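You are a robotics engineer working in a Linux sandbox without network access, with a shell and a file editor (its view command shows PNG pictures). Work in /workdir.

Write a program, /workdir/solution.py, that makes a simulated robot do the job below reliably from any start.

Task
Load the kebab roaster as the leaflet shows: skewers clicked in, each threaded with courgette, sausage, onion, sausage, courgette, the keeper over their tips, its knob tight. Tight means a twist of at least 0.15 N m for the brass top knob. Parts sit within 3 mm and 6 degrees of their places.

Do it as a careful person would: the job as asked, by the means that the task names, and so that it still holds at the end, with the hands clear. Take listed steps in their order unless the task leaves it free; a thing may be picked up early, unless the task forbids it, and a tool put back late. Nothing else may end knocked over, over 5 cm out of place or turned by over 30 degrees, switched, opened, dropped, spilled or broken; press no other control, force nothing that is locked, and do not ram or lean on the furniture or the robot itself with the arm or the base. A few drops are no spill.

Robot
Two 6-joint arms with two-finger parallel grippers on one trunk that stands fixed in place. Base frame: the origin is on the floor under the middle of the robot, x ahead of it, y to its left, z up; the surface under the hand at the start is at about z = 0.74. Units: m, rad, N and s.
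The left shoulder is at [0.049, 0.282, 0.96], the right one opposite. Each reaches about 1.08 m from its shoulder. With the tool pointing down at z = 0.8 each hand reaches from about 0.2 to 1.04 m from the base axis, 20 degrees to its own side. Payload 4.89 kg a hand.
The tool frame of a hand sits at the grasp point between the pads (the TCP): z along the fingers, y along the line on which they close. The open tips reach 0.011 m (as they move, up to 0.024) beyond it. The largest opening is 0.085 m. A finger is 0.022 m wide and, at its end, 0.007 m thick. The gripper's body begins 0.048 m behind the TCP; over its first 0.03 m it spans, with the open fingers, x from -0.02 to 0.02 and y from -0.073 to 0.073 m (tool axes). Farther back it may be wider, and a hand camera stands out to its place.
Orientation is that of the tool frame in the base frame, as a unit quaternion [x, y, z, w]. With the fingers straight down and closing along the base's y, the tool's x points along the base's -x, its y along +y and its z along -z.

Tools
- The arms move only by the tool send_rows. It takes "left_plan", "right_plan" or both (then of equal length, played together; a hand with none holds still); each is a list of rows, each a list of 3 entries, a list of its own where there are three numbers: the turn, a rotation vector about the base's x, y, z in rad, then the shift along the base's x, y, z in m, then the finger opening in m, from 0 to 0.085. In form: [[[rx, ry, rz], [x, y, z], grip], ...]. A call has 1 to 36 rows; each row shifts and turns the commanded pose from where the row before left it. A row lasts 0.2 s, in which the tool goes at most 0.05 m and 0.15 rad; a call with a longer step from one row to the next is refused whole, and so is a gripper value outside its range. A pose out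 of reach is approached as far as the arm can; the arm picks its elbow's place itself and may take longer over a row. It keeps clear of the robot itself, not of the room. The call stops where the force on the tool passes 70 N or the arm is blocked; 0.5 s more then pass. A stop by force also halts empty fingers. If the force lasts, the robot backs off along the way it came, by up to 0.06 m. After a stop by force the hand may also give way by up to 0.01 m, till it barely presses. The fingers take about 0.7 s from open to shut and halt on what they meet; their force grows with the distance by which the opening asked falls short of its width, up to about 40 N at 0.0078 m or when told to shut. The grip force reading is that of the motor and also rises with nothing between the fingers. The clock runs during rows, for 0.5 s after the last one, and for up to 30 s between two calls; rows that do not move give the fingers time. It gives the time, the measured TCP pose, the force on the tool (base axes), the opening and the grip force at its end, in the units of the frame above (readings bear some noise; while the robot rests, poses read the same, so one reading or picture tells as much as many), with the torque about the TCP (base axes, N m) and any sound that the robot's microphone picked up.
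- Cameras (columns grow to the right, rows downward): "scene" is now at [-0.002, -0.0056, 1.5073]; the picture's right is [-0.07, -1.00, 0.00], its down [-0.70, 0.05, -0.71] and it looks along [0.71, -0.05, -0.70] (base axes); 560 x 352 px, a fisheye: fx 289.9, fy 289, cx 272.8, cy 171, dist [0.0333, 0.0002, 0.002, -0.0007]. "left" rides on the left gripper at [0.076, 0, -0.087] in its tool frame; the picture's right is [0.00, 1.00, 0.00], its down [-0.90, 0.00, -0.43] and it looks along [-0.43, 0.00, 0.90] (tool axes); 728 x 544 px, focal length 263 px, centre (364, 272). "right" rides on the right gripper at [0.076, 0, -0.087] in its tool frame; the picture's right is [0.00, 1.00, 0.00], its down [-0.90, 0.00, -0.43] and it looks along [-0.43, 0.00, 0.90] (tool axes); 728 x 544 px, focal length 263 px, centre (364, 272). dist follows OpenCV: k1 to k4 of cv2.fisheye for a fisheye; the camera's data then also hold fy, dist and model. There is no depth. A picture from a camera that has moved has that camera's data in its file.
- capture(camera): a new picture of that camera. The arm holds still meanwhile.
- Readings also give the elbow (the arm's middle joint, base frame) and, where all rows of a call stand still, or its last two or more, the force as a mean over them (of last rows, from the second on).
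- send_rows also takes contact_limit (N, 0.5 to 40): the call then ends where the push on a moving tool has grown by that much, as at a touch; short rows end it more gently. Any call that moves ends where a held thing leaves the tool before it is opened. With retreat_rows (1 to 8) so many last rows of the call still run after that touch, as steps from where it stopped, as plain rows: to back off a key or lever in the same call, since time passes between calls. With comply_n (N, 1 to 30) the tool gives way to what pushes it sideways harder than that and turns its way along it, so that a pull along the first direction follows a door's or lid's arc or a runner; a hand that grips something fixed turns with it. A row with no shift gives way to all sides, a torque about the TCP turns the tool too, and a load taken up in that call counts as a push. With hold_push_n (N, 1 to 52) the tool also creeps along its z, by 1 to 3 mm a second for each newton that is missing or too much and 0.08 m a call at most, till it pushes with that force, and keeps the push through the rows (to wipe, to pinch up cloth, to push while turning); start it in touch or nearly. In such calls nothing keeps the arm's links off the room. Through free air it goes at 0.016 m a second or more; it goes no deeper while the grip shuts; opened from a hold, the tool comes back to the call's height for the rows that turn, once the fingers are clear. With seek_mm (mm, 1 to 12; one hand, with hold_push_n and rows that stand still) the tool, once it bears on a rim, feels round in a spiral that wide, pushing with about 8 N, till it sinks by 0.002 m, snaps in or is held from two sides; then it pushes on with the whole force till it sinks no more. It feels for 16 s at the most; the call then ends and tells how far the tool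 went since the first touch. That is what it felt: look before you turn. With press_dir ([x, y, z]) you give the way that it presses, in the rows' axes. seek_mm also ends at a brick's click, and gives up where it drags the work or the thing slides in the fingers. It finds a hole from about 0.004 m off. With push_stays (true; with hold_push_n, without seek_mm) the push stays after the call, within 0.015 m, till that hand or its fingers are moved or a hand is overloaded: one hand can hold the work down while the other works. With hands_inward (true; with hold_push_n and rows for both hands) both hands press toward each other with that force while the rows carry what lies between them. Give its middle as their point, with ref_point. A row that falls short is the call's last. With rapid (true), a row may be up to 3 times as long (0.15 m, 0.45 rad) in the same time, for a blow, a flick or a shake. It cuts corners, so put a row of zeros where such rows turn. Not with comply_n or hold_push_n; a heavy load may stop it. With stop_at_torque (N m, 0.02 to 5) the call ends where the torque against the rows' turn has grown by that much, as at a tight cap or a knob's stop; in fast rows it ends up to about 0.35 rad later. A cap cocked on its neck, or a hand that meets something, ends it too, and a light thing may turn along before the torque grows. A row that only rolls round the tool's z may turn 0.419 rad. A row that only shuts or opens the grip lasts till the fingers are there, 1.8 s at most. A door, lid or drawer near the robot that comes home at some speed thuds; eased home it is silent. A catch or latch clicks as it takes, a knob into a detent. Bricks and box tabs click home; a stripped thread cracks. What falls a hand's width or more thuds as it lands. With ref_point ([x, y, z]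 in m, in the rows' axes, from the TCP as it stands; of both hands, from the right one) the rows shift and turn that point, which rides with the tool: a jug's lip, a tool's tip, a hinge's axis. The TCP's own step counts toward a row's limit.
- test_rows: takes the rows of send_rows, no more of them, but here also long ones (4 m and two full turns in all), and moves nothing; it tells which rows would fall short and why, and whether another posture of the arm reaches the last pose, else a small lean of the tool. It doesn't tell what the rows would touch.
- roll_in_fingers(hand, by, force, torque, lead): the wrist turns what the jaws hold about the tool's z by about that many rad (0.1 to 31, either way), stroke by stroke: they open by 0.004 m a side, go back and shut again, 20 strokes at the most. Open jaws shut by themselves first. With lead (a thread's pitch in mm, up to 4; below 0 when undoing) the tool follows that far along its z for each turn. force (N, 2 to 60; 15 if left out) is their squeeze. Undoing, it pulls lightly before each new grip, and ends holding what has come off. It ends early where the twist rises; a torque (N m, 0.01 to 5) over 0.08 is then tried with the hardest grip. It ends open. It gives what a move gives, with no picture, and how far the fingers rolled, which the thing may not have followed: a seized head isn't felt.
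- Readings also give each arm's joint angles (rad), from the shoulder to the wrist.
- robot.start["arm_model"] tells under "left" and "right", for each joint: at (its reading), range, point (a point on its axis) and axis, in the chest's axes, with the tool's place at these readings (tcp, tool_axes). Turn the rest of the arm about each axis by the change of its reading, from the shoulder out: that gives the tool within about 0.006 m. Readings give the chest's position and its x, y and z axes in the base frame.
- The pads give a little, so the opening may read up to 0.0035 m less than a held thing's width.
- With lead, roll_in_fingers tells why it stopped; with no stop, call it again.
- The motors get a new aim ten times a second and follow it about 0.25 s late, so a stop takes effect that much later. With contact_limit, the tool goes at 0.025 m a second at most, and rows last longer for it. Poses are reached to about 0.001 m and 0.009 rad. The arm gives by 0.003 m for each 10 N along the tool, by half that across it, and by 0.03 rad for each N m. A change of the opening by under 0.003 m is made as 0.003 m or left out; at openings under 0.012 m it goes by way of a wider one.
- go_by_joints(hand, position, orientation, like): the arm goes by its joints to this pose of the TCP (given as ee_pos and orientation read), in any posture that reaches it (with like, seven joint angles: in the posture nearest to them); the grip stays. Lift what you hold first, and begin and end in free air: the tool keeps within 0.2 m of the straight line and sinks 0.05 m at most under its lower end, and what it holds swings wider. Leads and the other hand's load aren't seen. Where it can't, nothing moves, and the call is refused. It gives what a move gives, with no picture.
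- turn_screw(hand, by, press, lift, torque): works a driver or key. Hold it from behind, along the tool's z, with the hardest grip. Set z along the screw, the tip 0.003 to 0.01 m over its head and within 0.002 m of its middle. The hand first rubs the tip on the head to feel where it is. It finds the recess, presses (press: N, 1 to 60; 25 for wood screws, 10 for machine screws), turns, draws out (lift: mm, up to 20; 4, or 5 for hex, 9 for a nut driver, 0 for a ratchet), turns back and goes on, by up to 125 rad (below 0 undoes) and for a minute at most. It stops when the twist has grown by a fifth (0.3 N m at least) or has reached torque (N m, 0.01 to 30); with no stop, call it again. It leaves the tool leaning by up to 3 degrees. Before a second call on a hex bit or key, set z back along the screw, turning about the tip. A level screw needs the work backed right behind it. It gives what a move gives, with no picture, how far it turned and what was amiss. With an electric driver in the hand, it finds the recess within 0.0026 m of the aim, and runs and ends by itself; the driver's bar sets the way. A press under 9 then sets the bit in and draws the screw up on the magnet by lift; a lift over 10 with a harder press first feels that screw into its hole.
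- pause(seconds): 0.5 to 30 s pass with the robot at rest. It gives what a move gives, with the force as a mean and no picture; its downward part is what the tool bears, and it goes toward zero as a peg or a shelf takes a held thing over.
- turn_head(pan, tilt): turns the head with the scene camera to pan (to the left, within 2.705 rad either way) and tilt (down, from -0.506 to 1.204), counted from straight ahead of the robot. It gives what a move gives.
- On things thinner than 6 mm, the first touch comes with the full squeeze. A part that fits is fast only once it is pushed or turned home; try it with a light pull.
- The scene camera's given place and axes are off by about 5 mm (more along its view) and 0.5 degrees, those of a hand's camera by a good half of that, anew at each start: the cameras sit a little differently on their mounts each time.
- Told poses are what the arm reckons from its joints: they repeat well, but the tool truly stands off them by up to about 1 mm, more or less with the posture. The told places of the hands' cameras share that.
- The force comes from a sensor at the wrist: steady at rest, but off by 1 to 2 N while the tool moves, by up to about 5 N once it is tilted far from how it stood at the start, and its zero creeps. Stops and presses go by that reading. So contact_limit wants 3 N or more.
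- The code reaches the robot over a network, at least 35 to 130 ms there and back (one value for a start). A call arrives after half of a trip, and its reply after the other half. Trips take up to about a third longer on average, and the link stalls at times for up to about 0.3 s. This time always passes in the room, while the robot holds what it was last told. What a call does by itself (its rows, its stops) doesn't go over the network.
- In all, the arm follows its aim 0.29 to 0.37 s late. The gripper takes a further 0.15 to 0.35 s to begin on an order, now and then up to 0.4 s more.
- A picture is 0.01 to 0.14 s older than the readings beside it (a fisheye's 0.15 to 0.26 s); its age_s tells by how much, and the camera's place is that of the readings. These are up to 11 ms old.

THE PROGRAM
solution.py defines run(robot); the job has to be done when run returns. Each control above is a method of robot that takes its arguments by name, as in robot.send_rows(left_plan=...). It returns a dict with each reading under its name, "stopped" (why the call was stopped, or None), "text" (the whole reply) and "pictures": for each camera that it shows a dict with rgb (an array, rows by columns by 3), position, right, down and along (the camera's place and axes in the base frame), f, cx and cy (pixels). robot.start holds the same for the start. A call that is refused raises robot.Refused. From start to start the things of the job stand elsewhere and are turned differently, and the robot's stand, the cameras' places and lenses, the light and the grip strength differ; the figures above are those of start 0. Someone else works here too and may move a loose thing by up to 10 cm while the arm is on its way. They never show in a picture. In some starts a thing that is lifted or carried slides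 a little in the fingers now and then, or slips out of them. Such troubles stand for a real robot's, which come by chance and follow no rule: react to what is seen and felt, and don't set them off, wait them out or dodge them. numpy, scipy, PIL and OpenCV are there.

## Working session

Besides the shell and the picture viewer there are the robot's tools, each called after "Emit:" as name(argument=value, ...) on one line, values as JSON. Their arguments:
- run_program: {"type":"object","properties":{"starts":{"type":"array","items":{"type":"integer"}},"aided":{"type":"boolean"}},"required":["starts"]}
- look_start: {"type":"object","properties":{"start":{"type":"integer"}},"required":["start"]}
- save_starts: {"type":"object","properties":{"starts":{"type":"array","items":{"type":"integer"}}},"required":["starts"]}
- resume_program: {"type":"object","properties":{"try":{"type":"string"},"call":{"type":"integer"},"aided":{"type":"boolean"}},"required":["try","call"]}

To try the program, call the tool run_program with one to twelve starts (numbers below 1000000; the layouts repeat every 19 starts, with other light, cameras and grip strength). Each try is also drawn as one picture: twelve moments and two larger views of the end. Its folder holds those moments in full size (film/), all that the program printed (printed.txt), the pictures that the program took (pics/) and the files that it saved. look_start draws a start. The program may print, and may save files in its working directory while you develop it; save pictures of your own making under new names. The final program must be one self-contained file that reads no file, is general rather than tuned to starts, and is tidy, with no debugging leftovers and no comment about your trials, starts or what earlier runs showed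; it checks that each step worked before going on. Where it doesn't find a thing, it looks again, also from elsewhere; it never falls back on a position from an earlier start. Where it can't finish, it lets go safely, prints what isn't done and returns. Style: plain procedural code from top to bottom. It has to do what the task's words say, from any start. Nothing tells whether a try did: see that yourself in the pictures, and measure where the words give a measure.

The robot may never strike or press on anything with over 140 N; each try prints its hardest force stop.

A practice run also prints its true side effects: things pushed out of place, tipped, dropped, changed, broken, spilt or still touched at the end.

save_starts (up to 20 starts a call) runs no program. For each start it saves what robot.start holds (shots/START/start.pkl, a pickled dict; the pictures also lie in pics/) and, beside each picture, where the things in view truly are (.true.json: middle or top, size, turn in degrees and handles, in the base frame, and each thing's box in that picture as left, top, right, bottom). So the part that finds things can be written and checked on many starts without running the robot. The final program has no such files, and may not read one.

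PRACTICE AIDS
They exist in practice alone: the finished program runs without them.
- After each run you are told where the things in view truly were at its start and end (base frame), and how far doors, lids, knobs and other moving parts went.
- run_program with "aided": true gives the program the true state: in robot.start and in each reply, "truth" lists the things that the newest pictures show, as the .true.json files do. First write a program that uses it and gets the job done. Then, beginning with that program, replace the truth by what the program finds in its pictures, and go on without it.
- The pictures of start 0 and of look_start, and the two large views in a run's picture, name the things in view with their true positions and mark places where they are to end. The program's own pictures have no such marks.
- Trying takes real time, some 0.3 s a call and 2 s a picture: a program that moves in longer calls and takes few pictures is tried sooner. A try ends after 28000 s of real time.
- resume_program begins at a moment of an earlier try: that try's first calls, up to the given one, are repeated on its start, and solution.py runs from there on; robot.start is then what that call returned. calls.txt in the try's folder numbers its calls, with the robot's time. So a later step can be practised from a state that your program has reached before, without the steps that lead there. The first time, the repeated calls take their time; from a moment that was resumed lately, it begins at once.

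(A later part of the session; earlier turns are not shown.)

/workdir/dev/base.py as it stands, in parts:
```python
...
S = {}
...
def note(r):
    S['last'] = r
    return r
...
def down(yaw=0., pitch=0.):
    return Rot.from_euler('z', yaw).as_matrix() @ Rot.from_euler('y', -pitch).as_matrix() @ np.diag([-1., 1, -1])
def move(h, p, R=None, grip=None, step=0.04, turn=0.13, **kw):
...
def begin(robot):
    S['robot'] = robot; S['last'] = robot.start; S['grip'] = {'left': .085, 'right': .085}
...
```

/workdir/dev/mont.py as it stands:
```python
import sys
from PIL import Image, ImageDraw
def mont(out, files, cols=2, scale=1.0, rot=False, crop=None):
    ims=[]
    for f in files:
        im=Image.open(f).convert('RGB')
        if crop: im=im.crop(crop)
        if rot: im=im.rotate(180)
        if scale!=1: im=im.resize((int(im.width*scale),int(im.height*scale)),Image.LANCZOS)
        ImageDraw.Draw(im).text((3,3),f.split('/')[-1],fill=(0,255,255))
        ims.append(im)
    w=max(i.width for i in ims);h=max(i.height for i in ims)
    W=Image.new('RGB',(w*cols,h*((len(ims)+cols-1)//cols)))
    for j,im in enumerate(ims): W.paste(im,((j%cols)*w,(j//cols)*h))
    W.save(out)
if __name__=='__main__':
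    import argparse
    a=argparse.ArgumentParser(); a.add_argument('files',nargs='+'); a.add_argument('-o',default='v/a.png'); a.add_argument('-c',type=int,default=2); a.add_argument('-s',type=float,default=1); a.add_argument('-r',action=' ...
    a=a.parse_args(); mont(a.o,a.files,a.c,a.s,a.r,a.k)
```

View /workdir/v/a.png

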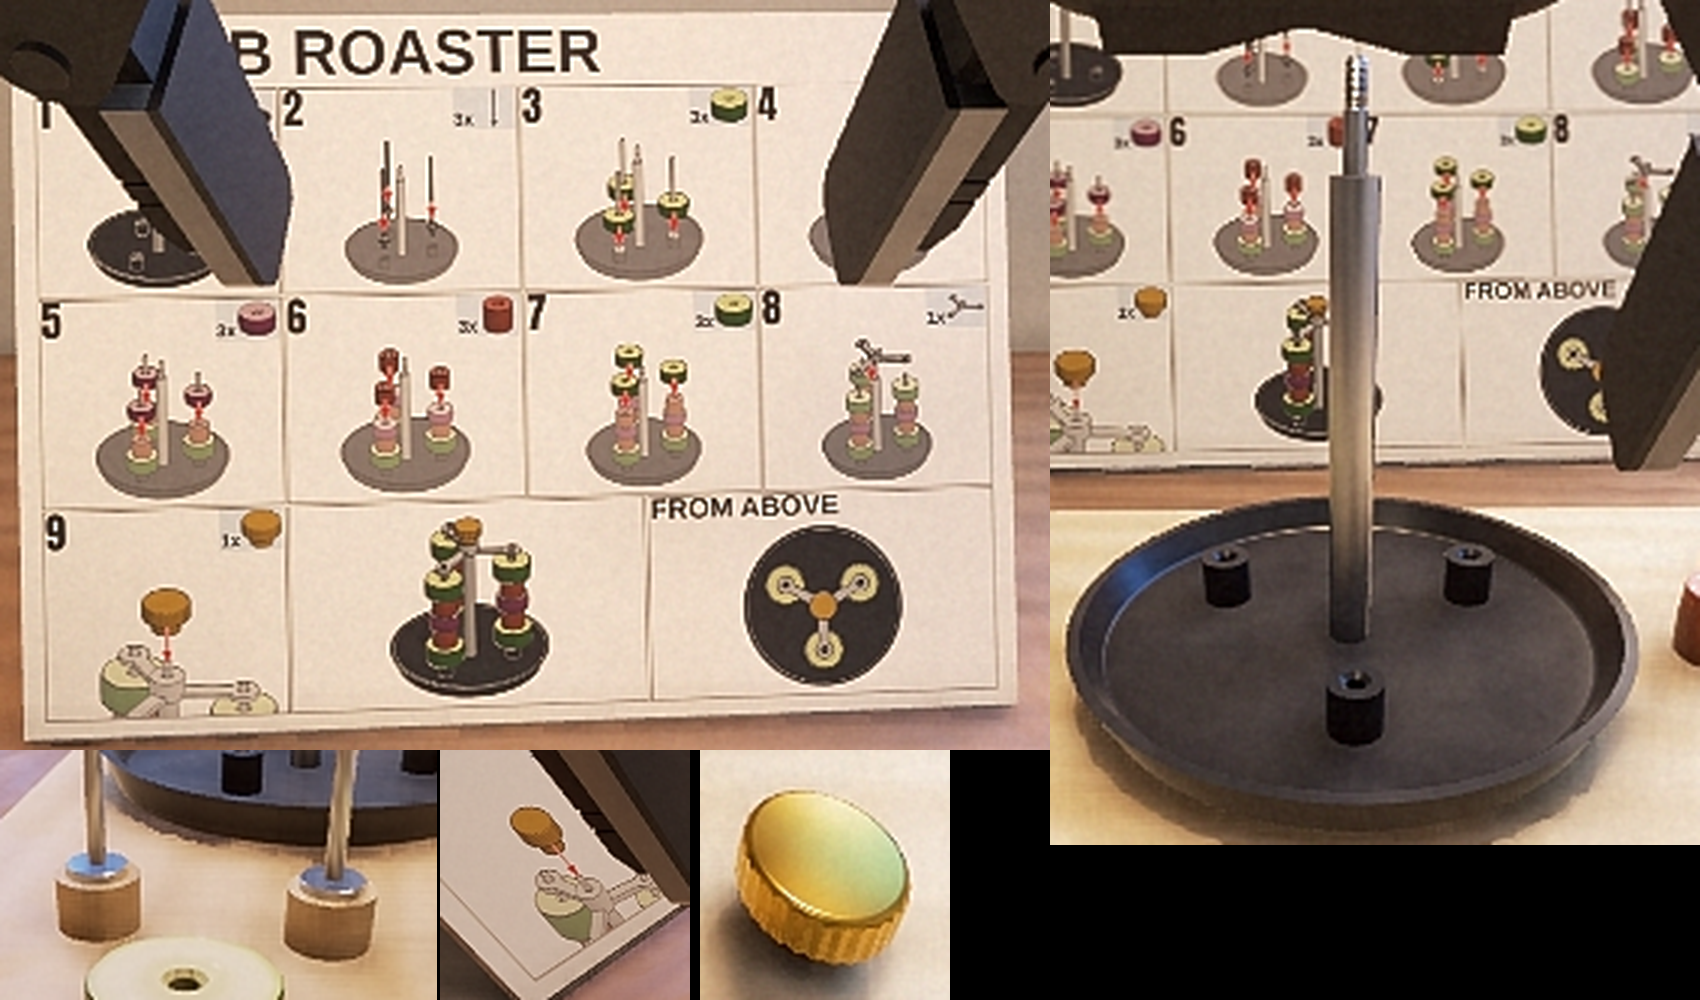

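```bash
cd /workdir; cat > dev/tools.py <<'EOF'
import numpy as np, json, cv2
from PIL import Image, ImageDraw
np.set_printoptions(precision=4, suppress=True, linewidth=200)
def load(path):
    path=path.replace('.png','')
    d=json.load(open(path+'.json'))
    for k in ('position','right','down','along'): d[k]=np.array(d[k],float)
    d['rgb']=np.array(Image.open(path+'.png').convert('RGB'))
    return d
def proj(c,P):
    P=np.asarray(P,float)-c['position']; z=P@c['along']
    return np.stack([c['cx']+c['f']*(P@c['right'])/z, c['cy']+c['f']*(P@c['down'])/z],-1)
def ray(c,uv):
    uv=np.asarray(uv,float)
    d=c['along']+((uv[...,0:1]-c['cx'])/c['f'])*c['right']+((uv[...,1:2]-c['cy'])/c['f'])*c['down']
    return d/np.linalg.norm(d,axis=-1,keepdims=True)
def onz(c,uv,z):
    d=ray(c,uv); return c['position']+d*((z-c['position'][2])/d[...,2:3])
def tri(obs):
    A=np.zeros((3,3));b=np.zeros(3)
    for c,uv in obs:
        d=ray(c,uv);M=np.eye(3)-np.outer(d,d);A+=M;b+=M@c['position']
    P=np.linalg.solve(A,b)
    return P,[np.round(proj(c,P)-uv,1) for c,uv in obs]
def zoom(c,centre,half,s,marks=None,grid=True):
    u,v=int(centre[0]),int(centre[1])
    im=Image.fromarray(c['rgb']).crop((u-half,v-half,u+half,v+half)).resize((2*half*s,2*half*s),Image.BICUBIC)
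    D=ImageDraw.Draw(im)
    if grid:
        for k in range(((u-half)//10+1)*10,u+half,10): D.line([((k+.5-u+half)*s,0),((k+.5-u+half)*s,6)],fill=(255,0,0)); D.text(((k-u+half)*s-8,7),str(k),fill=(255,0,0))
        for k in range(((v-half)//10+1)*10,v+half,10): D.line([(0,(k+.5-v+half)*s),(6,(k+.5-v+half)*s)],fill=(255,0,0)); D.text((8,(k-v+half)*s-3),str(k),fill=(255,0,0))
    if marks is not None:
        for m in np.reshape(marks,(-1,2)):
            x,y=(m[0]+.5-u+half)*s,(m[1]+.5-v+half)*s; D.ellipse([x-1,y-1,x+1,y+1],fill=(0,255,255))
    return im
def sheet(ims,cols,out='v/a.png'):
    ims=[Image.fromarray(i) if isinstance(i,np.ndarray) else i for i in ims]
    w=max(i.width for i in ims);h=max(i.height for i in ims)
    W=Image.new('RGB',(w*cols,h*((len(ims)+cols-1)//cols)))
    for j,im in enumerate(ims): W.paste(im,((j%cols)*w,(j//cols)*h))
    W.save(out)
def circ(c,r,n=48):
    a=np.linspace(0,2*np.pi,n,endpoint=False); return np.asarray(c)+r*np.stack([np.cos(a),np.sin(a),0*a],1)
EOF
python3 -c "
import sys; sys.path.insert(0,'dev')
from tools import *
P='runs/002_start0/pics/'
C={k:load(P+k) for k in ['002_right','004_right','007_right','009_right','011_right','015_right','020_left','024_left']}
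def F(u,v): return np.array([727-u,543-v])
a,b,c,d,e,f,g,h=C.values()
print('sock near',tri([(a,F(329,454)),(d,F(371,267)),(e,F(374,300)),(f,F(303,156))]))
print('sock L',tri([(a,F(300,389)),(d,F(340,219)),(e,F(334,261)),(c,F(374,511))]))
print('sock R',tri([(a,F(373,388)),(d,F(401,219)),(e,F(408,261)),(c,F(476,510))]))
print('post top',tri([(a,F(327,287)),(d,F(376,134)),(e,F(374,107)),(b,F(266,516))]))
print('skew1 top',tri([(a,F(194,283)),(b,F(33,408)),(c,F(187,410))]))
print('skew1 collar',tri([(a,F(219,371)),(b,F(136,503)),(c,F(250,466)),(h,F(341,238))]))
print('skew2 collar',tri([(a,F(187,418)),(e,F(222,285)),(h,F(416,242))]))
print('skew3 top',tri([(a,F(474,283)),(b,F(581,406)),(c,F(717,410))]))
print('skew3 collar',tri([(a,F(457,370)),(b,F(515,503)),(c,F(582,466))]))
print('knob top',tri([(d,F(425,337)),(e,F(475,389)),(f,F(391,269))]))
print('keeper hub',tri([(g,F(340,257)),(c,F(47,446)),(h,F(126,518))]))
for uv in [(343,347),(406,227),(275,233)]: print(onz(g,F(*uv),0.756))
"
```

```text
sock near (array([ 0.7289, -0.0696,  0.773 ]), [array([ 0.4, -2.7]), array([-0.5,  1.6]), array([-0.4, -1.1]), array([1.2, 1.6])])
sock L (array([ 0.8034, -0.0281,  0.7703]), [array([ 0.1, -0.2]), array([-0.1,  2. ]), array([ 0. , -1.4]), array([ 0. , -2.2])])
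sock R (array([ 0.8045, -0.1103,  0.7693]), [array([ 1.1, -0.8]), array([0.1, 2.1]), array([-0.3, -1.4]), array([-1.9, -1.4])])
post top (array([ 0.7814, -0.0691,  0.9139]), [array([1., 0.]), array([1. , 3.2]), array([-0.3, -1.7]), array([-3.4, -6.5])])
skew1 top (array([0.8353, 0.0801, 0.891 ]), [array([1.2, 0.6]), array([-2. , -0.3]), array([-0.9, -0.1])])
skew1 collar (array([0.8355, 0.08  , 0.7667]), [array([-0.6,  0.5]), array([ 1.7, -0.7]), array([-0.7,  1.3]), array([-1. , -0.7])])
skew2 collar (array([0.7696, 0.0805, 0.767 ]), [array([-0.5, -1. ]), array([-0.2,  2.9]), array([-1.1, -2.1])])
skew3 top (array([ 0.8352, -0.2192,  0.891 ]), [array([-0.9,  1.2]), array([-0. , -1.7]), array([2.8, 0.2])])
skew3 collar (array([ 0.8362, -0.2184,  0.7638]), [array([ 0.7, -1.1]), array([ 2.2, -0.6]), array([-3.5,  1.7])])
knob top (array([ 0.6435, -0.1249,  0.7743]), [array([1. , 0.8]), array([-2.6, -0.3]), array([ 0.6, -1. ])])
keeper hub (array([0.8485, 0.2742, 0.7647]), [array([0.7, 4.3]), array([ 0.5, -2.5]), array([-1.5, -1.1])])
[0.7968 0.271  0.756 ]
[0.8724 0.2327 0.756 ]
[0.8678 0.3168 0.756 ]
```

```bash
cd /workdir; python3 -c "
import pickle, numpy as np
from scipy.spatial.transform import Rotation as Rot
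np.set_printoptions(precision=4, suppress=True, linewidth=200)
for i in range(19):
    d=pickle.load(open(f'shots/{i}/start.pkl','rb'))
    s=''
    for h in ['left','right']:
        c=d['pictures'][h]; R=Rot.from_quat(d[h+'_orientation']).as_matrix()
        s+=f\"{np.array(d[h+'_ee_pos'])} cam {R.T@(c['position']-d[h+'_ee_pos'])} {R.T@c['along']} {c['f']} {c['cx']} {c['cy']} {'dist' in c}| \"
    print(i,s,d['chest position'])
"
python3 dev/mont.py -r -c 3 -s 0.75 shots/{1,3,8,10,13,17}/pics/000_right.png shots/{1,8,13}/pics/000_left.png
```

```text
0 [0.5574 0.2454 1.0467] cam [ 0.0772  0.0004 -0.0876] [-0.4297  0.001   0.9029] 263.0 364.0 272.0 False| [ 0.5385 -0.1551  1.0269] cam [ 0.0758  0.     -0.0868] [-0.4297 -0.0006  0.903 ] 263.0 364.0 272.0 False|  [0.0, 0.0001, 0.9601]
1 [0.6554 0.3761 1.0529] cam [ 0.0766  0.0007 -0.0878] [-0.4305  0.0002  0.9026] 263.0 364.0 272.0 False| [ 0.5323 -0.1755  1.1007] cam [ 0.0759  0.0001 -0.0871] [-0.431  -0.0008  0.9023] 263.0 364.0 272.0 False|  [-0.0001, -0.0001, 0.9601]
2 [0.5172 0.3925 1.017 ] cam [ 0.0753  0.     -0.0879] [-0.4291 -0.001   0.9032] 263.0 364.0 272.0 False| [ 0.5601 -0.0282  1.0522] cam [ 0.0766 -0.0007 -0.0872] [-0.4289 -0.0006  0.9033] 263.0 364.0 272.0 False|  [0.0001, 0.0002, 0.96]
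3 [0.606  0.1883 1.0098] cam [ 0.0754  0.0005 -0.0879] [-0.4306 -0.0008  0.9026] 263.0 364.0 272.0 False| [ 0.5687 -0.211   1.0705] cam [ 0.0761 -0.0002 -0.087 ] [-0.4308 -0.0016  0.9024] 263.0 364.0 272.0 False|  [0.0001, 0.0, 0.96]
4 [0.6497 0.267  1.0846] cam [ 0.0756  0.0007 -0.0877] [-0.4304  0.0001  0.9026] 263.0 364.0 272.0 False| [ 0.5331 -0.1738  1.1042] cam [ 0.0752 -0.0006 -0.085 ] [-0.4315  0.0014  0.9021] 263.0 364.0 272.0 False|  [-0.0, -0.0001, 0.9601]
5 [0.6116 0.417  1.0684] cam [ 0.0769 -0.0003 -0.0875] [-0.4304  0.0004  0.9026] 263.0 364.0 272.0 False| [ 0.5481 -0.1181  1.0259] cam [ 0.0766  0.0005 -0.0871] [-0.429  -0.0003  0.9033] 263.0 364.0 272.0 False|  [0.0, 0.0001, 0.9598]
6 [0.4989 0.255  1.0805] cam [ 0.077   0.0001 -0.0877] [-0.4276  0.0027  0.904 ] 263.0 364.0 272.0 False| [ 0.5324 -0.1756  1.0496] cam [ 0.0761  0.0004 -0.087 ] [-0.4285  0.0006  0.9036] 263.0 364.0 272.0 False|  [-0.0, 0.0, 0.96]
7 [0.561  0.4337 1.0594] cam [ 0.0764 -0.0011 -0.088 ] [-0.4303  0.0007  0.9027] 263.0 364.0 272.0 False| [ 0.5391 -0.1532  0.996 ] cam [ 0.0767  0.0004 -0.0872] [-0.4295 -0.0001  0.9031] 263.0 364.0 272.0 False|  [-0.0, -0.0, 0.96]
8 [0.6068 0.5297 1.0323] cam [ 0.0761 -0.0008 -0.0878] [-0.4281  0.0014  0.9037] 263.0 364.0 272.0 False| [ 0.5523 -0.0963  1.0753] cam [ 0.0768 -0.0001 -0.0871] [-0.4299  0.0012  0.9029] 263.0 364.0 272.0 False|  [0.0001, -0.0, 0.96]
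9 [0.6212 0.2769 1.0973] cam [ 0.0767 -0.0007 -0.0878] [-0.4317  0.      0.902 ] 263.0 364.0 272.0 False| [ 0.6584 -0.2679  1.0235] cam [ 0.0768  0.     -0.0871] [-0.4317  0.0008  0.902 ] 263.0 364.0 272.0 False|  [0.0, 0.0001, 0.9599]
10 [0.6445 0.3919 1.0067] cam [ 0.0764 -0.0007 -0.0876] [-0.4296 -0.0003  0.9031] 263.0 364.0 272.0 False| [ 0.5379 -0.1574  1.0068] cam [ 0.0766  0.     -0.0868] [-0.4301  0.0009  0.9028] 263.0 364.0 272.0 False|  [0.0001, 0.0, 0.96]
11 [0.5817 0.239  1.1029] cam [ 0.0756  0.0001 -0.0878] [-0.4296  0.0006  0.903 ] 263.0 364.0 272.0 False| [ 0.5672 -0.2003  1.087 ] cam [ 0.0764 -0.0006 -0.0871] [-0.4297  0.      0.903 ] 263.0 364.0 272.0 False|  [0.0001, -0.0001, 0.96]
12 [0.6253 0.4581 1.0601] cam [ 0.0766  0.0004 -0.0877] [-0.4312  0.0005  0.9023] 263.0 364.0 272.0 False| [ 0.5557 -0.0738  1.0546] cam [ 0.0758  0.     -0.0871] [-0.4305  0.0002  0.9026] 263.0 364.0 272.0 False|  [-0.0, -0.0002, 0.96]
13 [0.4958 0.2605 1.0851] cam [ 0.0756  0.0006 -0.0874] [-0.4302 -0.0017  0.9028] 263.0 364.0 272.0 False| [ 0.7072 -0.3371  1.0138] cam [ 0.0758 -0.0002 -0.087 ] [-0.4306 -0.0002  0.9025] 263.0 364.0 272.0 False|  [-0.0002, 0.0, 0.96]
14 [0.594  0.4674 1.0036] cam [ 0.0757  0.0001 -0.0874] [-0.4317  0.0003  0.902 ] 263.0 364.0 272.0 False| [ 0.545  -0.1318  1.0084] cam [ 0.0764 -0.0003 -0.0873] [-0.4307  0.0006  0.9026] 263.0 364.0 272.0 False|  [0.0001, 0.0002, 0.9601]
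15 [0.5292 0.3654 1.0523] cam [ 0.0772 -0.0008 -0.0878] [-0.4297 -0.0006  0.903 ] 263.0 364.0 272.0 False| [ 0.5392 -0.1522  1.0952] cam [ 0.0769  0.0002 -0.0868] [-0.4305 -0.0004  0.9026] 263.0 364.0 272.0 False|  [-0.0001, 0.0, 0.9601]
16 [0.5777 0.5022 1.079 ] cam [ 0.077  -0.0001 -0.0883] [-0.4301 -0.0004  0.9027] 263.0 364.0 272.0 False| [ 0.5504 -0.1042  1.085 ] cam [ 0.0762  0.0005 -0.087 ] [-0.4299 -0.0016  0.9029] 263.0 364.0 272.0 False|  [-0.0001, 0.0001, 0.96]
17 [0.6122 0.3979 1.1028] cam [ 0.0772  0.0002 -0.0878] [-0.4317 -0.0013  0.9021] 263.0 364.0 272.0 False| [ 0.5602 -0.0236  1.0685] cam [ 0.076   0.0004 -0.0872] [-0.431  -0.0004  0.9024] 263.0 364.0 272.0 False|  [0.0001, -0.0001, 0.96]
18 [0.5276 0.2726 1.0466] cam [ 0.0766 -0.0001 -0.0875] [-0.4302 -0.0007  0.9027] 263.0 364.0 272.0 False| [ 0.6515 -0.2409  1.0356] cam [ 0.0765  0.0007 -0.0872] [-0.43   -0.0008  0.9029] 263.0 364.0 272.0 False|  [0.0, 0.0001, 0.96]
```

View /workdir/v/a.png

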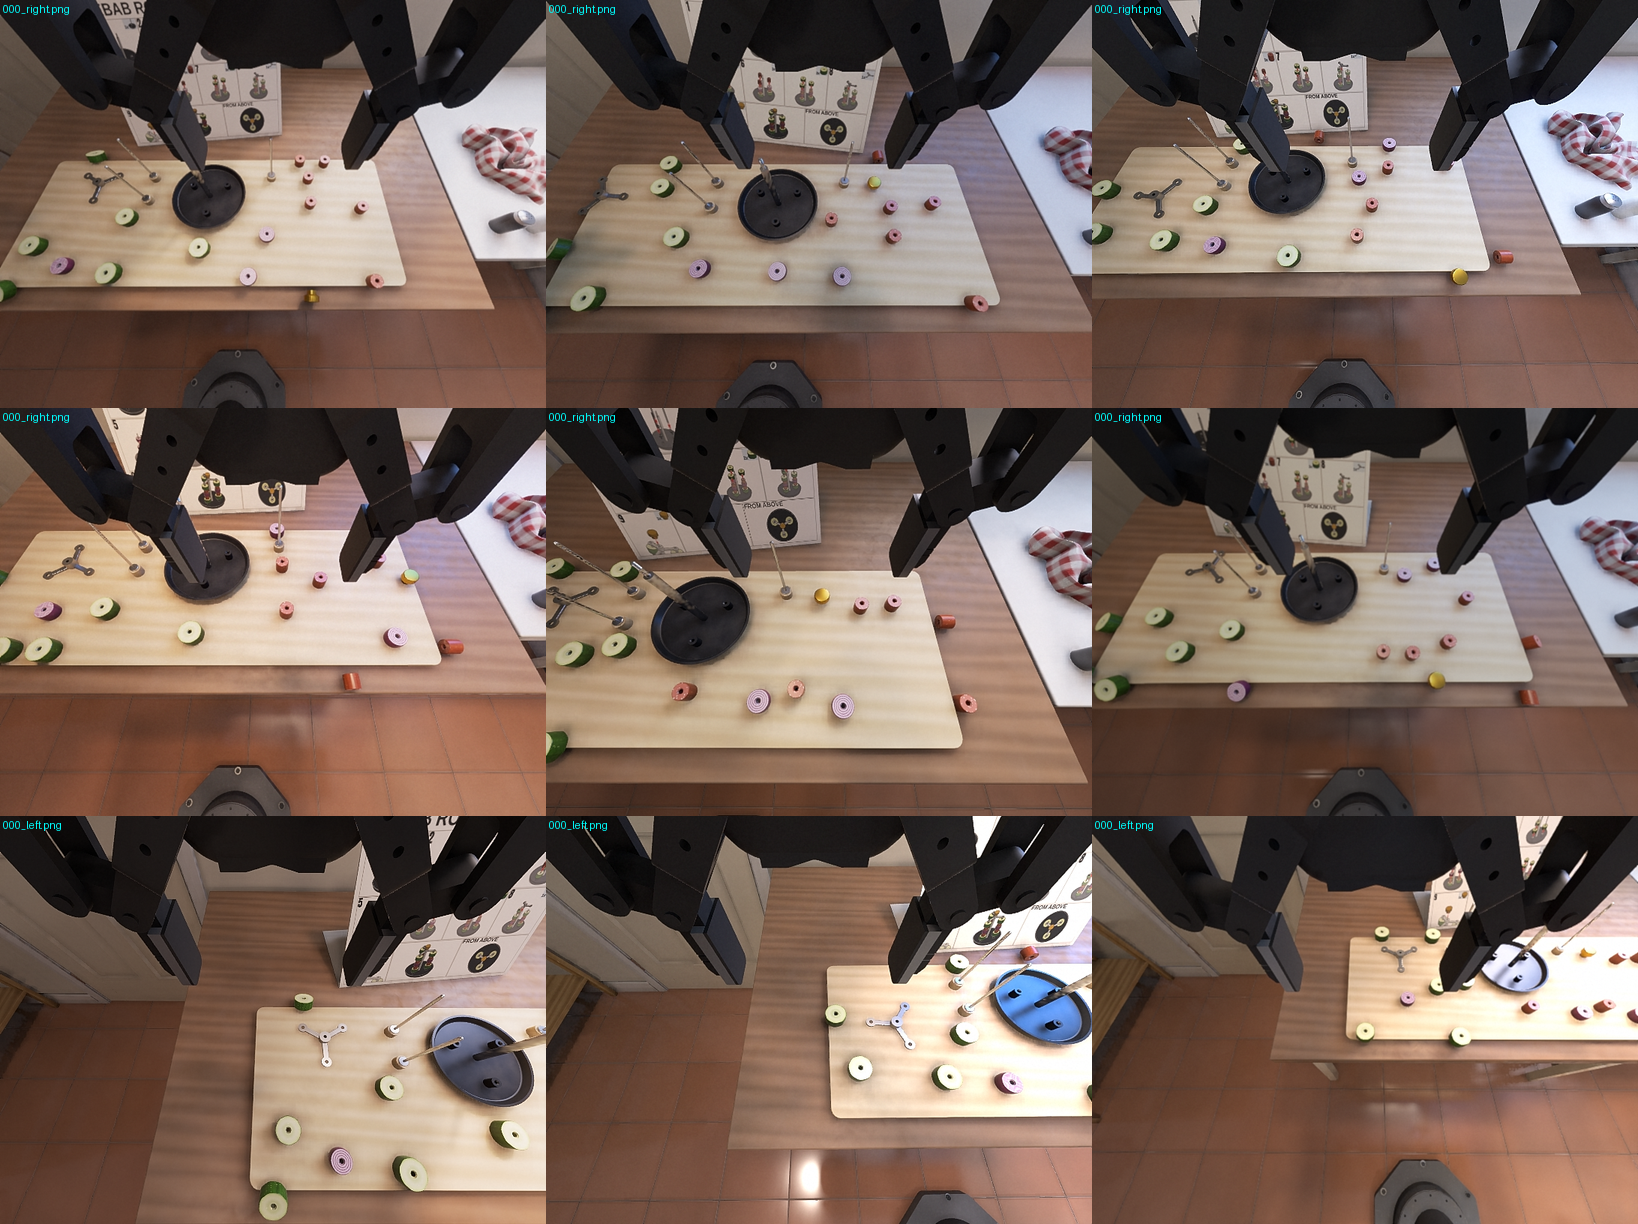

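```bash
cd /workdir; cat >> dev/base.py <<'EOF'
LOG = []
def shot(h, tag):
    r = S['robot'].capture(camera=h)
    c = dict(r['pictures'][h]); c['tag'] = tag; c['hand'] = h
    c['read'] = {k: v for k, v in S['last'].items() if k not in ('pictures', 'text', 'truth')}
    LOG.append(c)
    return c
def dump():
    pickle.dump(LOG, open('log.pkl', 'wb'))
def still(h, n=2, **kw):
    return note(S['robot'].send_rows(**{h + '_plan': [[[0, 0, 0], [0, 0, 0], S['grip'][h]]] * n}, **kw))
EOF
cat > dev/e2.py <<'EOF'
def run(robot):
    begin(robot)
    C = np.array([0.779, -0.069, 0.])
    move('left', [0.5, 0.45, 1.05], down(0))
    for h, sg in (('right', -1), ('left', 1)):
        for yaw in (0, -1.7, 1.7, 0):
            move(h, C + [0, 0, 0.96], down(yaw)); still(h); shot(h, 'spin')
        for d in ([0, 0.12, 0.96], [0, -0.12, 0.96], [-0.08, 0, 1.03], [0.05, 0, 1.08]):
            move(h, C + d, down(0)); still(h); shot(h, 'shift')
        move(h, C + [-0.05, 0, 0.95], down(0, 0.5)); still(h); shot(h, 'tilt')
        move(h, C + [-0.12, 0, 0.95], down(0, 0.))
        move(h, C + [-0.08, 0, 0.85], down(0, 0.45)); still(h); shot(h, 'tilt')
        move(h, C + [-0.12, 0, 0.97], down(0, 0.))
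        move(h, C + [0, 0, 0.97], down(0, -0.4)); still(h); shot(h, 'tilt')
        move(h, [0.5, sg * 0.45, 1.05], down(0))
    dump()
EOF
cat dev/base.py dev/e2.py > solution.py
```

```text
(no output)
```

Emit:
run_program(starts=[0,19])

```text
start 0: the program ran to its end; ended at 81 s after 73 calls; force stops 0; side effects: none; picture: runs/003_start0/film.png
truly, at the start (base frame, m): courgette round middle [0.567, 0.232, 0.759], turned -58.0 degrees; courgette round middle [0.64, 0.368, 0.759], turned 99.0 degrees; courgette round middle [0.563, -0.014, 0.757], turned 167.0 degrees; sausage chunk middle [0.78, -0.421, 0.764], turned 170.0 degrees; sausage chunk middle [0.78, -0.19, 0.764], turned 25.0 degrees; sausage chunk middle [0.56, -0.177, 0.757], turned 179.0 degrees; red onion round middle [0.867, -0.278, 0.76], turned -85.0 degrees; red onion round middle [0.565, -0.076, 0.756], turned 161.0 degrees; red onion round middle [0.634, 0.11, 0.76], turned 172.0 degrees; sausage chunk middle [0.592, -0.263, 0.764], turned -119.0 degrees; sausage chunk middle [0.544, -0.304, 0.753], turned 82.0 degrees; sausage chunk middle [0.56, -0.491, 0.757], turned -168.0 degrees; courgette round middle [0.801, 0.142, 0.762], turned 9.0 degrees; courgette round middle [0.666, 0.199, 0.762], turned 88.0 degrees; courgette round middle [0.713, 0.091, 0.762], turned 128.0 degrees; three-armed keeper middle [0.854, 0.261, 0.759], turned 33.0 degrees
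truly, at the end (base frame, m): courgette round middle [0.64, 0.368, 0.759], turned 99.0 degrees; courgette round middle [0.563, -0.014, 0.757], turned 167.0 degrees; sausage chunk middle [0.78, -0.421, 0.764], turned 170.0 degrees; sausage chunk middle [0.78, -0.19, 0.764], turned 25.0 degrees; sausage chunk middle [0.56, -0.177, 0.757], turned 179.0 degrees; red onion round middle [0.867, -0.278, 0.76], turned -85.0 degrees; red onion round middle [0.565, -0.076, 0.756], turned 161.0 degrees; red onion round middle [0.634, 0.11, 0.76], turned 172.0 degrees; sausage chunk middle [0.592, -0.263, 0.764], turned -119.0 degrees; sausage chunk middle [0.544, -0.304, 0.753], turned 82.0 degrees; sausage chunk middle [0.56, -0.491, 0.757], turned -168.0 degrees; courgette round middle [0.801, 0.142, 0.762], turned 9.0 degrees; courgette round middle [0.666, 0.199, 0.762], turned 88.0 degrees; courgette round middle [0.713, 0.091, 0.762], turned 128.0 degrees; three-armed keeper middle [0.854, 0.261, 0.759], turned 33.0 degrees; skewer middle [0.835, 0.08, 0.824], turned -90.0 degrees

start 19: the program ran to its end; ended at 83 s after 73 calls; force stops 0; side effects: none; picture: runs/003_start19/film.png
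truly, at the start (base frame, m): courgette round middle [0.567, 0.232, 0.759], turned -58.0 degrees; courgette round middle [0.64, 0.368, 0.759], turned 99.0 degrees; courgette round middle [0.563, -0.014, 0.757], turned 167.0 degrees; sausage chunk middle [0.78, -0.421, 0.764], turned 170.0 degrees; sausage chunk middle [0.78, -0.19, 0.764], turned 25.0 degrees; sausage chunk middle [0.56, -0.177, 0.757], turned 179.0 degrees; red onion round middle [0.867, -0.278, 0.76], turned -85.0 degrees; red onion round middle [0.565, -0.076, 0.756], turned 161.0 degrees; red onion round middle [0.634, 0.11, 0.76], turned 172.0 degrees; sausage chunk middle [0.592, -0.263, 0.764], turned -119.0 degrees; sausage chunk middle [0.544, -0.304, 0.753], turned 82.0 degrees; sausage chunk middle [0.56, -0.491, 0.757], turned -168.0 degrees; courgette round middle [0.801, 0.142, 0.762], turned 9.0 degrees; courgette round middle [0.666, 0.199, 0.762], turned 88.0 degrees; courgette round middle [0.713, 0.091, 0.762], turned 128.0 degrees; three-armed keeper middle [0.854, 0.261, 0.759], turned 33.0 degrees
truly, at the end (base frame, m): courgette round middle [0.567, 0.232, 0.759], turned -58.0 degrees; courgette round middle [0.64, 0.368, 0.759], turned 99.0 degrees; courgette round middle [0.563, -0.014, 0.757], turned 167.0 degrees; sausage chunk middle [0.78, -0.421, 0.764], turned 170.0 degrees; sausage chunk middle [0.78, -0.19, 0.764], turned 25.0 degrees; sausage chunk middle [0.56, -0.177, 0.757], turned 179.0 degrees; red onion round middle [0.867, -0.278, 0.76], turned -85.0 degrees; red onion round middle [0.565, -0.076, 0.756], turned 161.0 degrees; red onion round middle [0.634, 0.11, 0.76], turned 172.0 degrees; sausage chunk middle [0.592, -0.263, 0.764], turned -119.0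 degrees; sausage chunk middle [0.544, -0.304, 0.753], turned 82.0 degrees; sausage chunk middle [0.56, -0.491, 0.757], turned -168.0 degrees; courgette round middle [0.801, 0.142, 0.762], turned 9.0 degrees; courgette round middle [0.666, 0.199, 0.762], turned 88.0 degrees; courgette round middle [0.713, 0.091, 0.762], turned 128.0 degrees; three-armed keeper middle [0.854, 0.261, 0.759], turned 33.0 degrees
```

```bash
cd /workdir; ls runs/003_start0; python3 -c "
import pickle, numpy as np,sys
sys.path.insert(0,'dev')
from tools import *
from scipy.spatial.transform import Rotation as Rot
L=pickle.load(open('runs/003_start0/log.pkl','rb'))
for c in L:
    h=c['hand'];d=c['read'];R=Rot.from_quat(d[h+'_orientation']).as_matrix()
    print(h,c['tag'],np.array(d[h+'_ee_pos']),R.T@(c['position']-d[h+'_ee_pos']),R.T@c['along'],R.T@c['right'],np.array(d[h+'_joint angles'])[-1], d[h+'_wrist_force'])
sheet([Image.fromarray(c['rgb']).resize((546,408),Image.LANCZOS) for c in [L[i] for i in (0,1,2,4,9,10,11,12,13)]],3)
"
```

```text
calls.txt
film
film.png
log.pkl
pics
printed.txt
solution.py
right spin [ 0.7791 -0.0691  0.9592] [ 0.0759  0.     -0.0872] [-0.4299 -0.0009  0.9029] [-0.0017  1.      0.0003] 0.286 [-0.2, -0.3, -0.1]
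right spin [ 0.7793 -0.0692  0.9609] [ 0.0765  0.0006 -0.0872] [-0.4286 -0.0017  0.9035] [-0.0003  1.      0.0018] 1.988 [-0.1, 0.2, -0.4]
right spin [ 0.7791 -0.0701  0.9607] [ 0.0771 -0.0003 -0.087 ] [-0.4304  0.0002  0.9026] [-0.      1.     -0.0001] 3.058 [-0.3, -0.1, -0.5]
right spin [ 0.7798 -0.0698  0.9611] [ 0.0758  0.0002 -0.0869] [-0.4309  0.0001  0.9024] [-0.0015  1.     -0.0007] 0.286 [0.2, -0.1, -0.3]
right shift [0.7784 0.0505 0.96  ] [ 0.0759  0.0004 -0.087 ] [-0.4295 -0.0002  0.903 ] [-0.0014  1.     -0.0004] 0.419 [-0.1, -0.5, -0.1]
right shift [ 0.7786 -0.1885  0.9596] [ 0.0758  0.0004 -0.0873] [-0.4292 -0.0003  0.9032] [0.0004 1.     0.0006] 0.134 [-0.1, 0.2, -0.5]
right shift [ 0.6999 -0.0687  1.03  ] [ 0.0763  0.     -0.087 ] [-0.4311  0.0009  0.9023] [ 0.0001  1.     -0.001 ] 0.319 [-0.1, -0.2, -0.3]
right shift [ 0.8281 -0.0699  1.0797] [ 0.0759  0.0001 -0.0873] [-0.4291 -0.0009  0.9032] [-0.0025  1.     -0.0001] 0.262 [0.0, -0.2, 0.3]
right tilt [ 0.7299 -0.0684  0.9504] [ 0.0762  0.0002 -0.0868] [-0.4305 -0.0005  0.9026] [-0.0003  1.      0.0004] 0.323 [-0.5, 0.1, 1.2]
right tilt [ 0.6988 -0.0689  0.8501] [ 0.0756  0.0003 -0.0869] [-0.4292 -0.0002  0.9032] [0.0001 1.     0.0004] 0.33 [-0.3, 0.4, 0.7]
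right tilt [ 0.7725 -0.0694  0.9688] [ 0.076  -0.     -0.0873] [-0.4283  0.0013  0.9036] [ 0.0004  1.     -0.0011] 0.239 [0.4, 0.0, -1.5]
left spin [ 0.7784 -0.0693  0.9605] [ 0.0768  0.001  -0.0877] [-0.4301 -0.0003  0.9028] [0.0001 1.     0.0003] 0.445 [-0.1, 0.0, -0.2]
left spin [ 0.7784 -0.0695  0.9604] [ 0.077  -0.0002 -0.0878] [-0.4302 -0.0024  0.9027] [-0.0015  1.      0.002 ] -1.255 [0.2, 0.0, 0.3]
left spin [ 0.7782 -0.0703  0.9602] [ 0.0759 -0.0006 -0.088 ] [-0.4316  0.0007  0.9021] [-0.0012  1.     -0.0014] -3.056 [-0.6, 0.2, -0.4]
left spin [ 0.777  -0.0711  0.9605] [ 0.0759 -0.0005 -0.0879] [-0.4314  0.0006  0.9022] [-0.0016  1.     -0.0015] -3.063 [-0.4, 0.5, -0.3]
left shift [ 0.777  -0.0711  0.9605] [ 0.0759 -0.0005 -0.0879] [-0.4314  0.0006  0.9022] [-0.0016  1.     -0.0015] -3.063 [-0.6, 0.5, -0.1]
left shift [ 0.7771 -0.0721  0.9604] [ 0.0759 -0.0004 -0.088 ] [-0.4313  0.0002  0.9023] [-0.0018  1.     -0.0012] -3.061 [-0.1, 0.3, 0.0]
left shift [ 0.7765 -0.0731  0.9604] [ 0.0759 -0.0003 -0.0878] [-0.4324 -0.      0.9017] [-0.0017  1.     -0.0007] -3.058 [-0.1, 0.5, 0.1]
left shift [ 0.7765 -0.0731  0.9604] [ 0.0759 -0.0003 -0.0878] [-0.4324 -0.      0.9017] [-0.0017  1.     -0.0008] -3.058 [-0.1, 0.4, 0.3]
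left tilt [ 0.7764 -0.0742  0.9607] [ 0.0758 -0.0004 -0.0876] [-0.4322 -0.0001  0.9018] [-0.0021  1.0001 -0.0009] -3.058 [0.1, 0.3, 0.2]
left tilt [ 0.7752 -0.0749  0.9602] [ 0.0757 -0.0004 -0.088 ] [-0.4299 -0.0004  0.903 ] [0.0002 1.     0.0004] -3.06 [0.1, 0.5, 0.0]
left tilt [ 0.7741 -0.0759  0.9607] [ 0.0755 -0.0004 -0.0878] [-0.4301 -0.0004  0.9028] [-0.      1.      0.0004] -3.058 [0.0, 0.1, 0.1]
```

View /workdir/v/a.png

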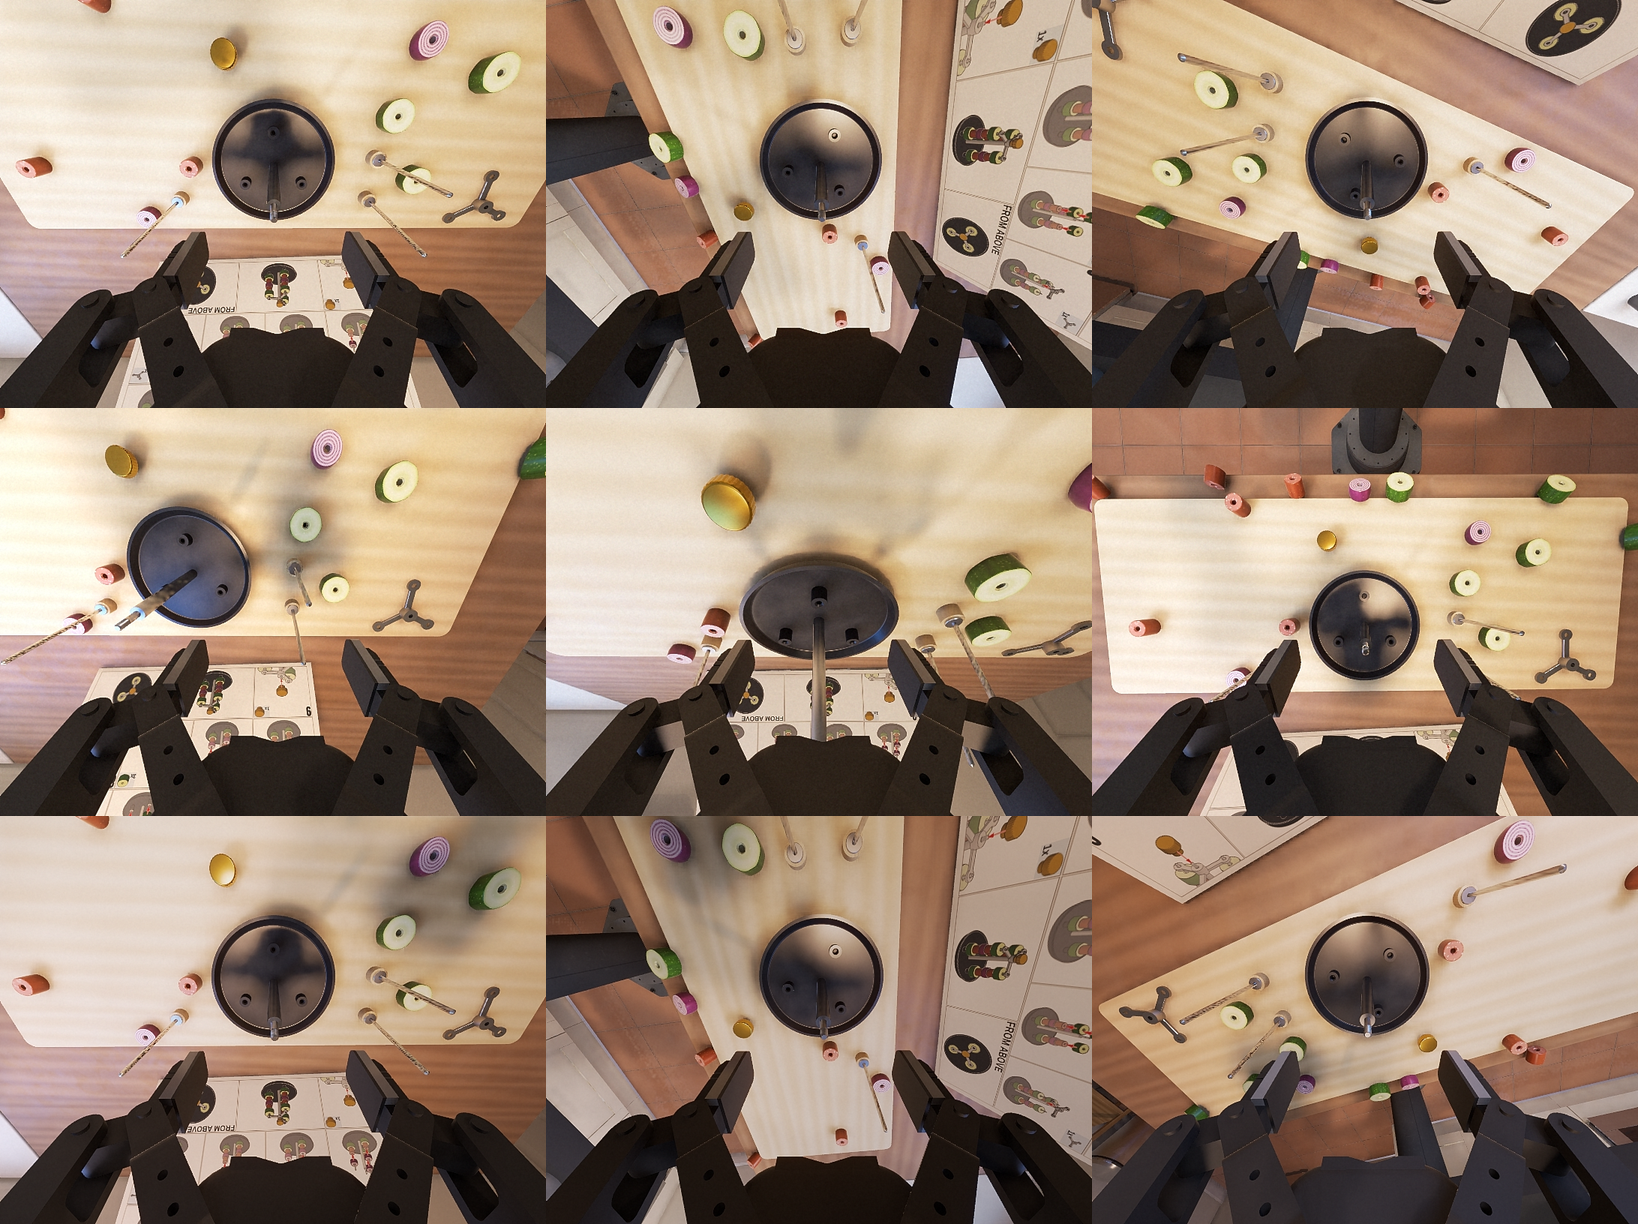

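```bash
cd /workdir; cat > dev/fit0.py <<'EOF'
import numpy as np, cv2, pickle
from scipy.spatial.transform import Rotation as Rot
from tools import *
UP=np.array([0,0,1.])
def unit(v): v=np.asarray(v,float); return v/np.linalg.norm(v,axis=-1,keepdims=True)
def basis(a):
    e=unit(np.cross(a,[0.31,0.94,0.11])); return e,np.cross(a,e)
def ring(c,a,r,n=40):
    e,f=basis(a); t=np.arange(n)[:,None]*2*np.pi/n
    out=np.cos(t)*e+np.sin(t)*f
    return c+r*out, np.cross(a,out), out
def flanks(eye,c,a,r,lo,hi,n=6):
    d=eye-c; d=d-a*(d@a); L=np.linalg.norm(d); e=d/L; f=np.cross(a,e); k=min(r/L,0.999)
    s=np.linspace(lo,hi,n)[:,None]
    P=np.vstack([c+r*(k*e+sg*np.sqrt(1-k*k)*f)+s*a for sg in (1,-1)])
    return P, np.repeat([a,-a],n,0)
def prep(c):
    c['img']=cv2.GaussianBlur(c['rgb'].astype(np.float32),(0,0),0.7); return c
def sample(img,uv):
    uv=uv.astype(np.float32)
    return cv2.remap(img,uv[...,0],uv[...,1],cv2.INTER_CUBIC,borderMode=cv2.BORDER_REPLICATE)
def find_edges(img,uv,nrm,reach):
    s=np.arange(-reach-1,reach+1.01,0.5); tan=nrm[:,::-1]*[1,-1]
    prof=sum(sample(img,uv[:,None]+s[None,:,None]*nrm[:,None]+k*tan[:,None]) for k in (-1,0,1))/3
    g=np.linalg.norm(prof[:,2:]-prof[:,:-2],axis=2); s=s[1:-1]
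    peak=(g[:,1:-1]>=g[:,:-2])&(g[:,1:-1]>=g[:,2:])
    sc=np.where(peak,g[:,1:-1]*np.exp(-0.5*(s[1:-1]/reach)**2),0)
    i=sc.argmax(1)+1; j=np.arange(len(uv))
    a,b,c=g[j,i-1],g[j,i],g[j,i+1]
    off=s[i]+0.25*(a-c)/np.minimum(a-2*b+c,-1e-6)
    return off, np.where(sc.max(1)>0,b,0)
def fit(outline,x0,sigma,reaches,mean=None,show=False):
    x=np.array(x0,float); sigma=np.array(sigma,float); mean=x.copy() if mean is None else mean
    for reach in reaches:
        base=outline(x); N=[];R=[];W=[];UV=[]
        for c,P,T,ok in base:
            uv=proj(c,P); t=unit(proj(c,P+1e-4*T)-uv); n=t[:,::-1]*[1,-1]
            ok=ok&(uv[:,0]>3)&(uv[:,0]<724)&(uv[:,1]>3)&(uv[:,1]<540)
            off,g=find_edges(c['img'],uv,n,reach)
            N.append(n);R.append(off);W.append(ok*g**2/(g**2+10**2));UV.append(uv)
        n=np.vstack(N);r=np.concatenate(R);w=np.concatenate(W);uv=np.vstack(UV)
        J=np.zeros((len(r),len(x)))
        for k in range(len(x)):
            y=x.copy(); y[k]+=1e-5
            J[:,k]=((np.vstack([proj(c,P) for c,P,T,ok in outline(y)])-uv)*n).sum(1)/1e-5
        r=np.where(w>0,r,0); d=np.zeros(len(x)); s=max(reach/3,0.4)
        for it in range(6):
            ww=w/(1+((r-J@d)/s)**2)/s**2/4
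            H=J.T@(J*ww[:,None])+np.diag(1/sigma**2)
            d=np.linalg.solve(H,J.T@(ww*r)+(mean-x)/sigma**2)
        x+=d
    res=r-J@d
    return x,dict(res=res,w=w,cov=np.linalg.inv(H),split=np.cumsum([len(a) for a in R])[:-1])
EOF
cat > dev/cal0.py <<'EOF'
import sys; sys.path.insert(0,'dev')
from fit0 import *
NOM=np.column_stack([[0,1,0],[-0.90286,0,-0.42993],[-0.42993,0,0.90286]]); POS=np.array([0.076,0,-0.087])
def corrected(c,e,src):
    A=np.column_stack([c['right'],c['down'],c['along']]); p=c['position']
    if src=='ee':
        h=c['hand'];R=Rot.from_quat(c['read'][h+'_orientation']).as_matrix(); p=np.array(c['read'][h+'_ee_pos'])+R@POS; A=R@NOM
    R=A@NOM.T
    A=R@Rot.from_rotvec(e[3:6]).as_matrix()@NOM
    return dict(c,position=p+R@e[:3],right=A[:,0],down=A[:,1],along=A[:,2],cx=363.5,cy=271.5,f=c['f']*(1+e[6]))
flat=[(0.78,-0.421,.776),(0.78,-0.19,.776),(0.867,-0.278,.769),(0.634,0.11,.769),(0.592,-0.263,.776),(0.801,0.142,.772),(0.666,0.199,.772),(0.713,0.091,.772)]
rad=[.0133,.0133,.018,.018,.0133,.021,.021,.021]
for run in ['003_start0','003_start19']:
  L=[prep(c) for c in pickle.load(open(f'runs/{run}/log.pkl','rb')) if c['hand']=='right']
  for src in ['cam','ee']:
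    def outline(x):
        out=[]
        for c in L:
            v=corrected(c,x[:7],src); Ps=[];Ts=[]
            P,T,o=ring(x[7:10],UP,x[10],80); Ps.append(P);Ts.append(T)
            ok=[(o@unit(v['position']-x[7:10]))<0.5]
            for i in range(8):
                P,T,o=ring(x[11+4*i:14+4*i],UP,x[14+4*i],24); Ps.append(P);Ts.append(T)
                ok.append(proj(v,P)[:,1]<300)
            out.append((v,np.vstack(Ps),np.vstack(Ts),np.concatenate(ok)))
        return out
    x0=np.r_[np.zeros(7),0.779,-0.069,0.772,0.083,np.c_[flat,rad].ravel()]
    sg=np.r_[[.003,.003,1e-5],[.005]*3,1e-6,[.005]*4,[.002]*32]
    x,info=fit(outline,x0,sg,[8,8,6,4,3,2,1.5,1.5])
    print(run,src,'e',x[:7]*1000,'roaster',x[7:11],'rms',np.sqrt(np.average(np.minimum(info['res']**2,1),weights=info['w'])))
    print(' sd',np.sqrt(np.diag(info['cov']))[:7]*1000)
    print(' per view',np.array([np.sqrt(np.average(np.minimum(r**2,1),weights=w)) for r,w in zip(np.split(info['res'],info['split']),np.split(info['w'],info['split']))]))
    if src=='cam': print(x[11:].reshape(-1,4))
    pickle.dump([corrected(c,x[:7],src) for c in L],open(f'dev/cal_{run}_{src}.pkl','wb'))
EOF
time python3 dev/cal0.py
```

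```text
003_start0 cam e [ 0.1405 -1.4002 -0.0022 -0.3091 -8.5022  2.5995 -0.    ] roaster [ 0.7803 -0.07    0.7687  0.0876] rms 0.3538495307857379
 sd [0.2264 0.1801 0.01   0.4509 0.6898 0.4869 0.001 ]
 per view [0.2637 0.2745 0.3042 0.308  0.3816 0.3099 0.3045 0.286  0.4559 0.377  0.5492]
[[ 0.78   -0.4202  0.7745  0.0128]
 [ 0.7803 -0.1896  0.7748  0.0128]
 [ 0.8667 -0.2768  0.7676  0.0159]
 [ 0.6349  0.1098  0.7668  0.016 ]
 [ 0.5925 -0.2618  0.7756  0.0127]
 [ 0.8015  0.1411  0.7705  0.0196]
 [ 0.6667  0.1988  0.7695  0.0198]
 [ 0.7138  0.0903  0.7705  0.0198]]
003_start0 ee e [ 0.154  -1.7485 -0.0018 -0.7495 -7.4262  1.9347 -0.    ] roaster [ 0.7799 -0.0703  0.7686  0.0875] rms 0.39298862043184807
 sd [0.2324 0.1843 0.01   0.4601 0.708  0.4839 0.001 ]
 per view [0.3917 0.4614 0.337  0.4854 0.3345 0.3522 0.334  0.3595 0.5005 0.3768 0.3874]
003_start19 cam e [ 2.5464  0.7693 -0.0019 -8.2105  0.5396 -0.8289 -0.    ] roaster [ 0.7797 -0.07    0.7691  0.0876] rms 0.35515246665955785
 sd [0.2259 0.1778 0.01   0.4445 0.6743 0.4878 0.001 ]
 per view [0.3383 0.2002 0.3564 0.3349 0.3348 0.382  0.3122 0.304  0.5115 0.3169 0.4234]
[[ 0.78   -0.4207  0.7752  0.0128]
 [ 0.777  -0.186   0.7752  0.0086]
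 [ 0.8665 -0.2772  0.7687  0.0163]
 [ 0.634   0.1095  0.7676  0.0161]
 [ 0.5921 -0.2628  0.7756  0.0129]
 [ 0.8006  0.1414  0.7707  0.0197]
 [ 0.6657  0.1985  0.7702  0.0198]
 [ 0.7128  0.0904  0.7707  0.0198]]
003_start19 ee e [ 2.9615  0.9514 -0.0019 -7.7891 -0.0276 -0.4858 -0.    ] roaster [ 0.7804 -0.0703  0.7685  0.0878] rms 0.4017340605342301
 sd [0.2308 0.1826 0.01   0.46   0.6906 0.5067 0.001 ]
 per view [0.3404 0.2063 0.3381 0.3374 0.2867 0.5164 0.3824 0.3544 0.66   0.3278 0.4745]
real	0m12.012s
user	0m14.988s
sys	0m0.464s
```

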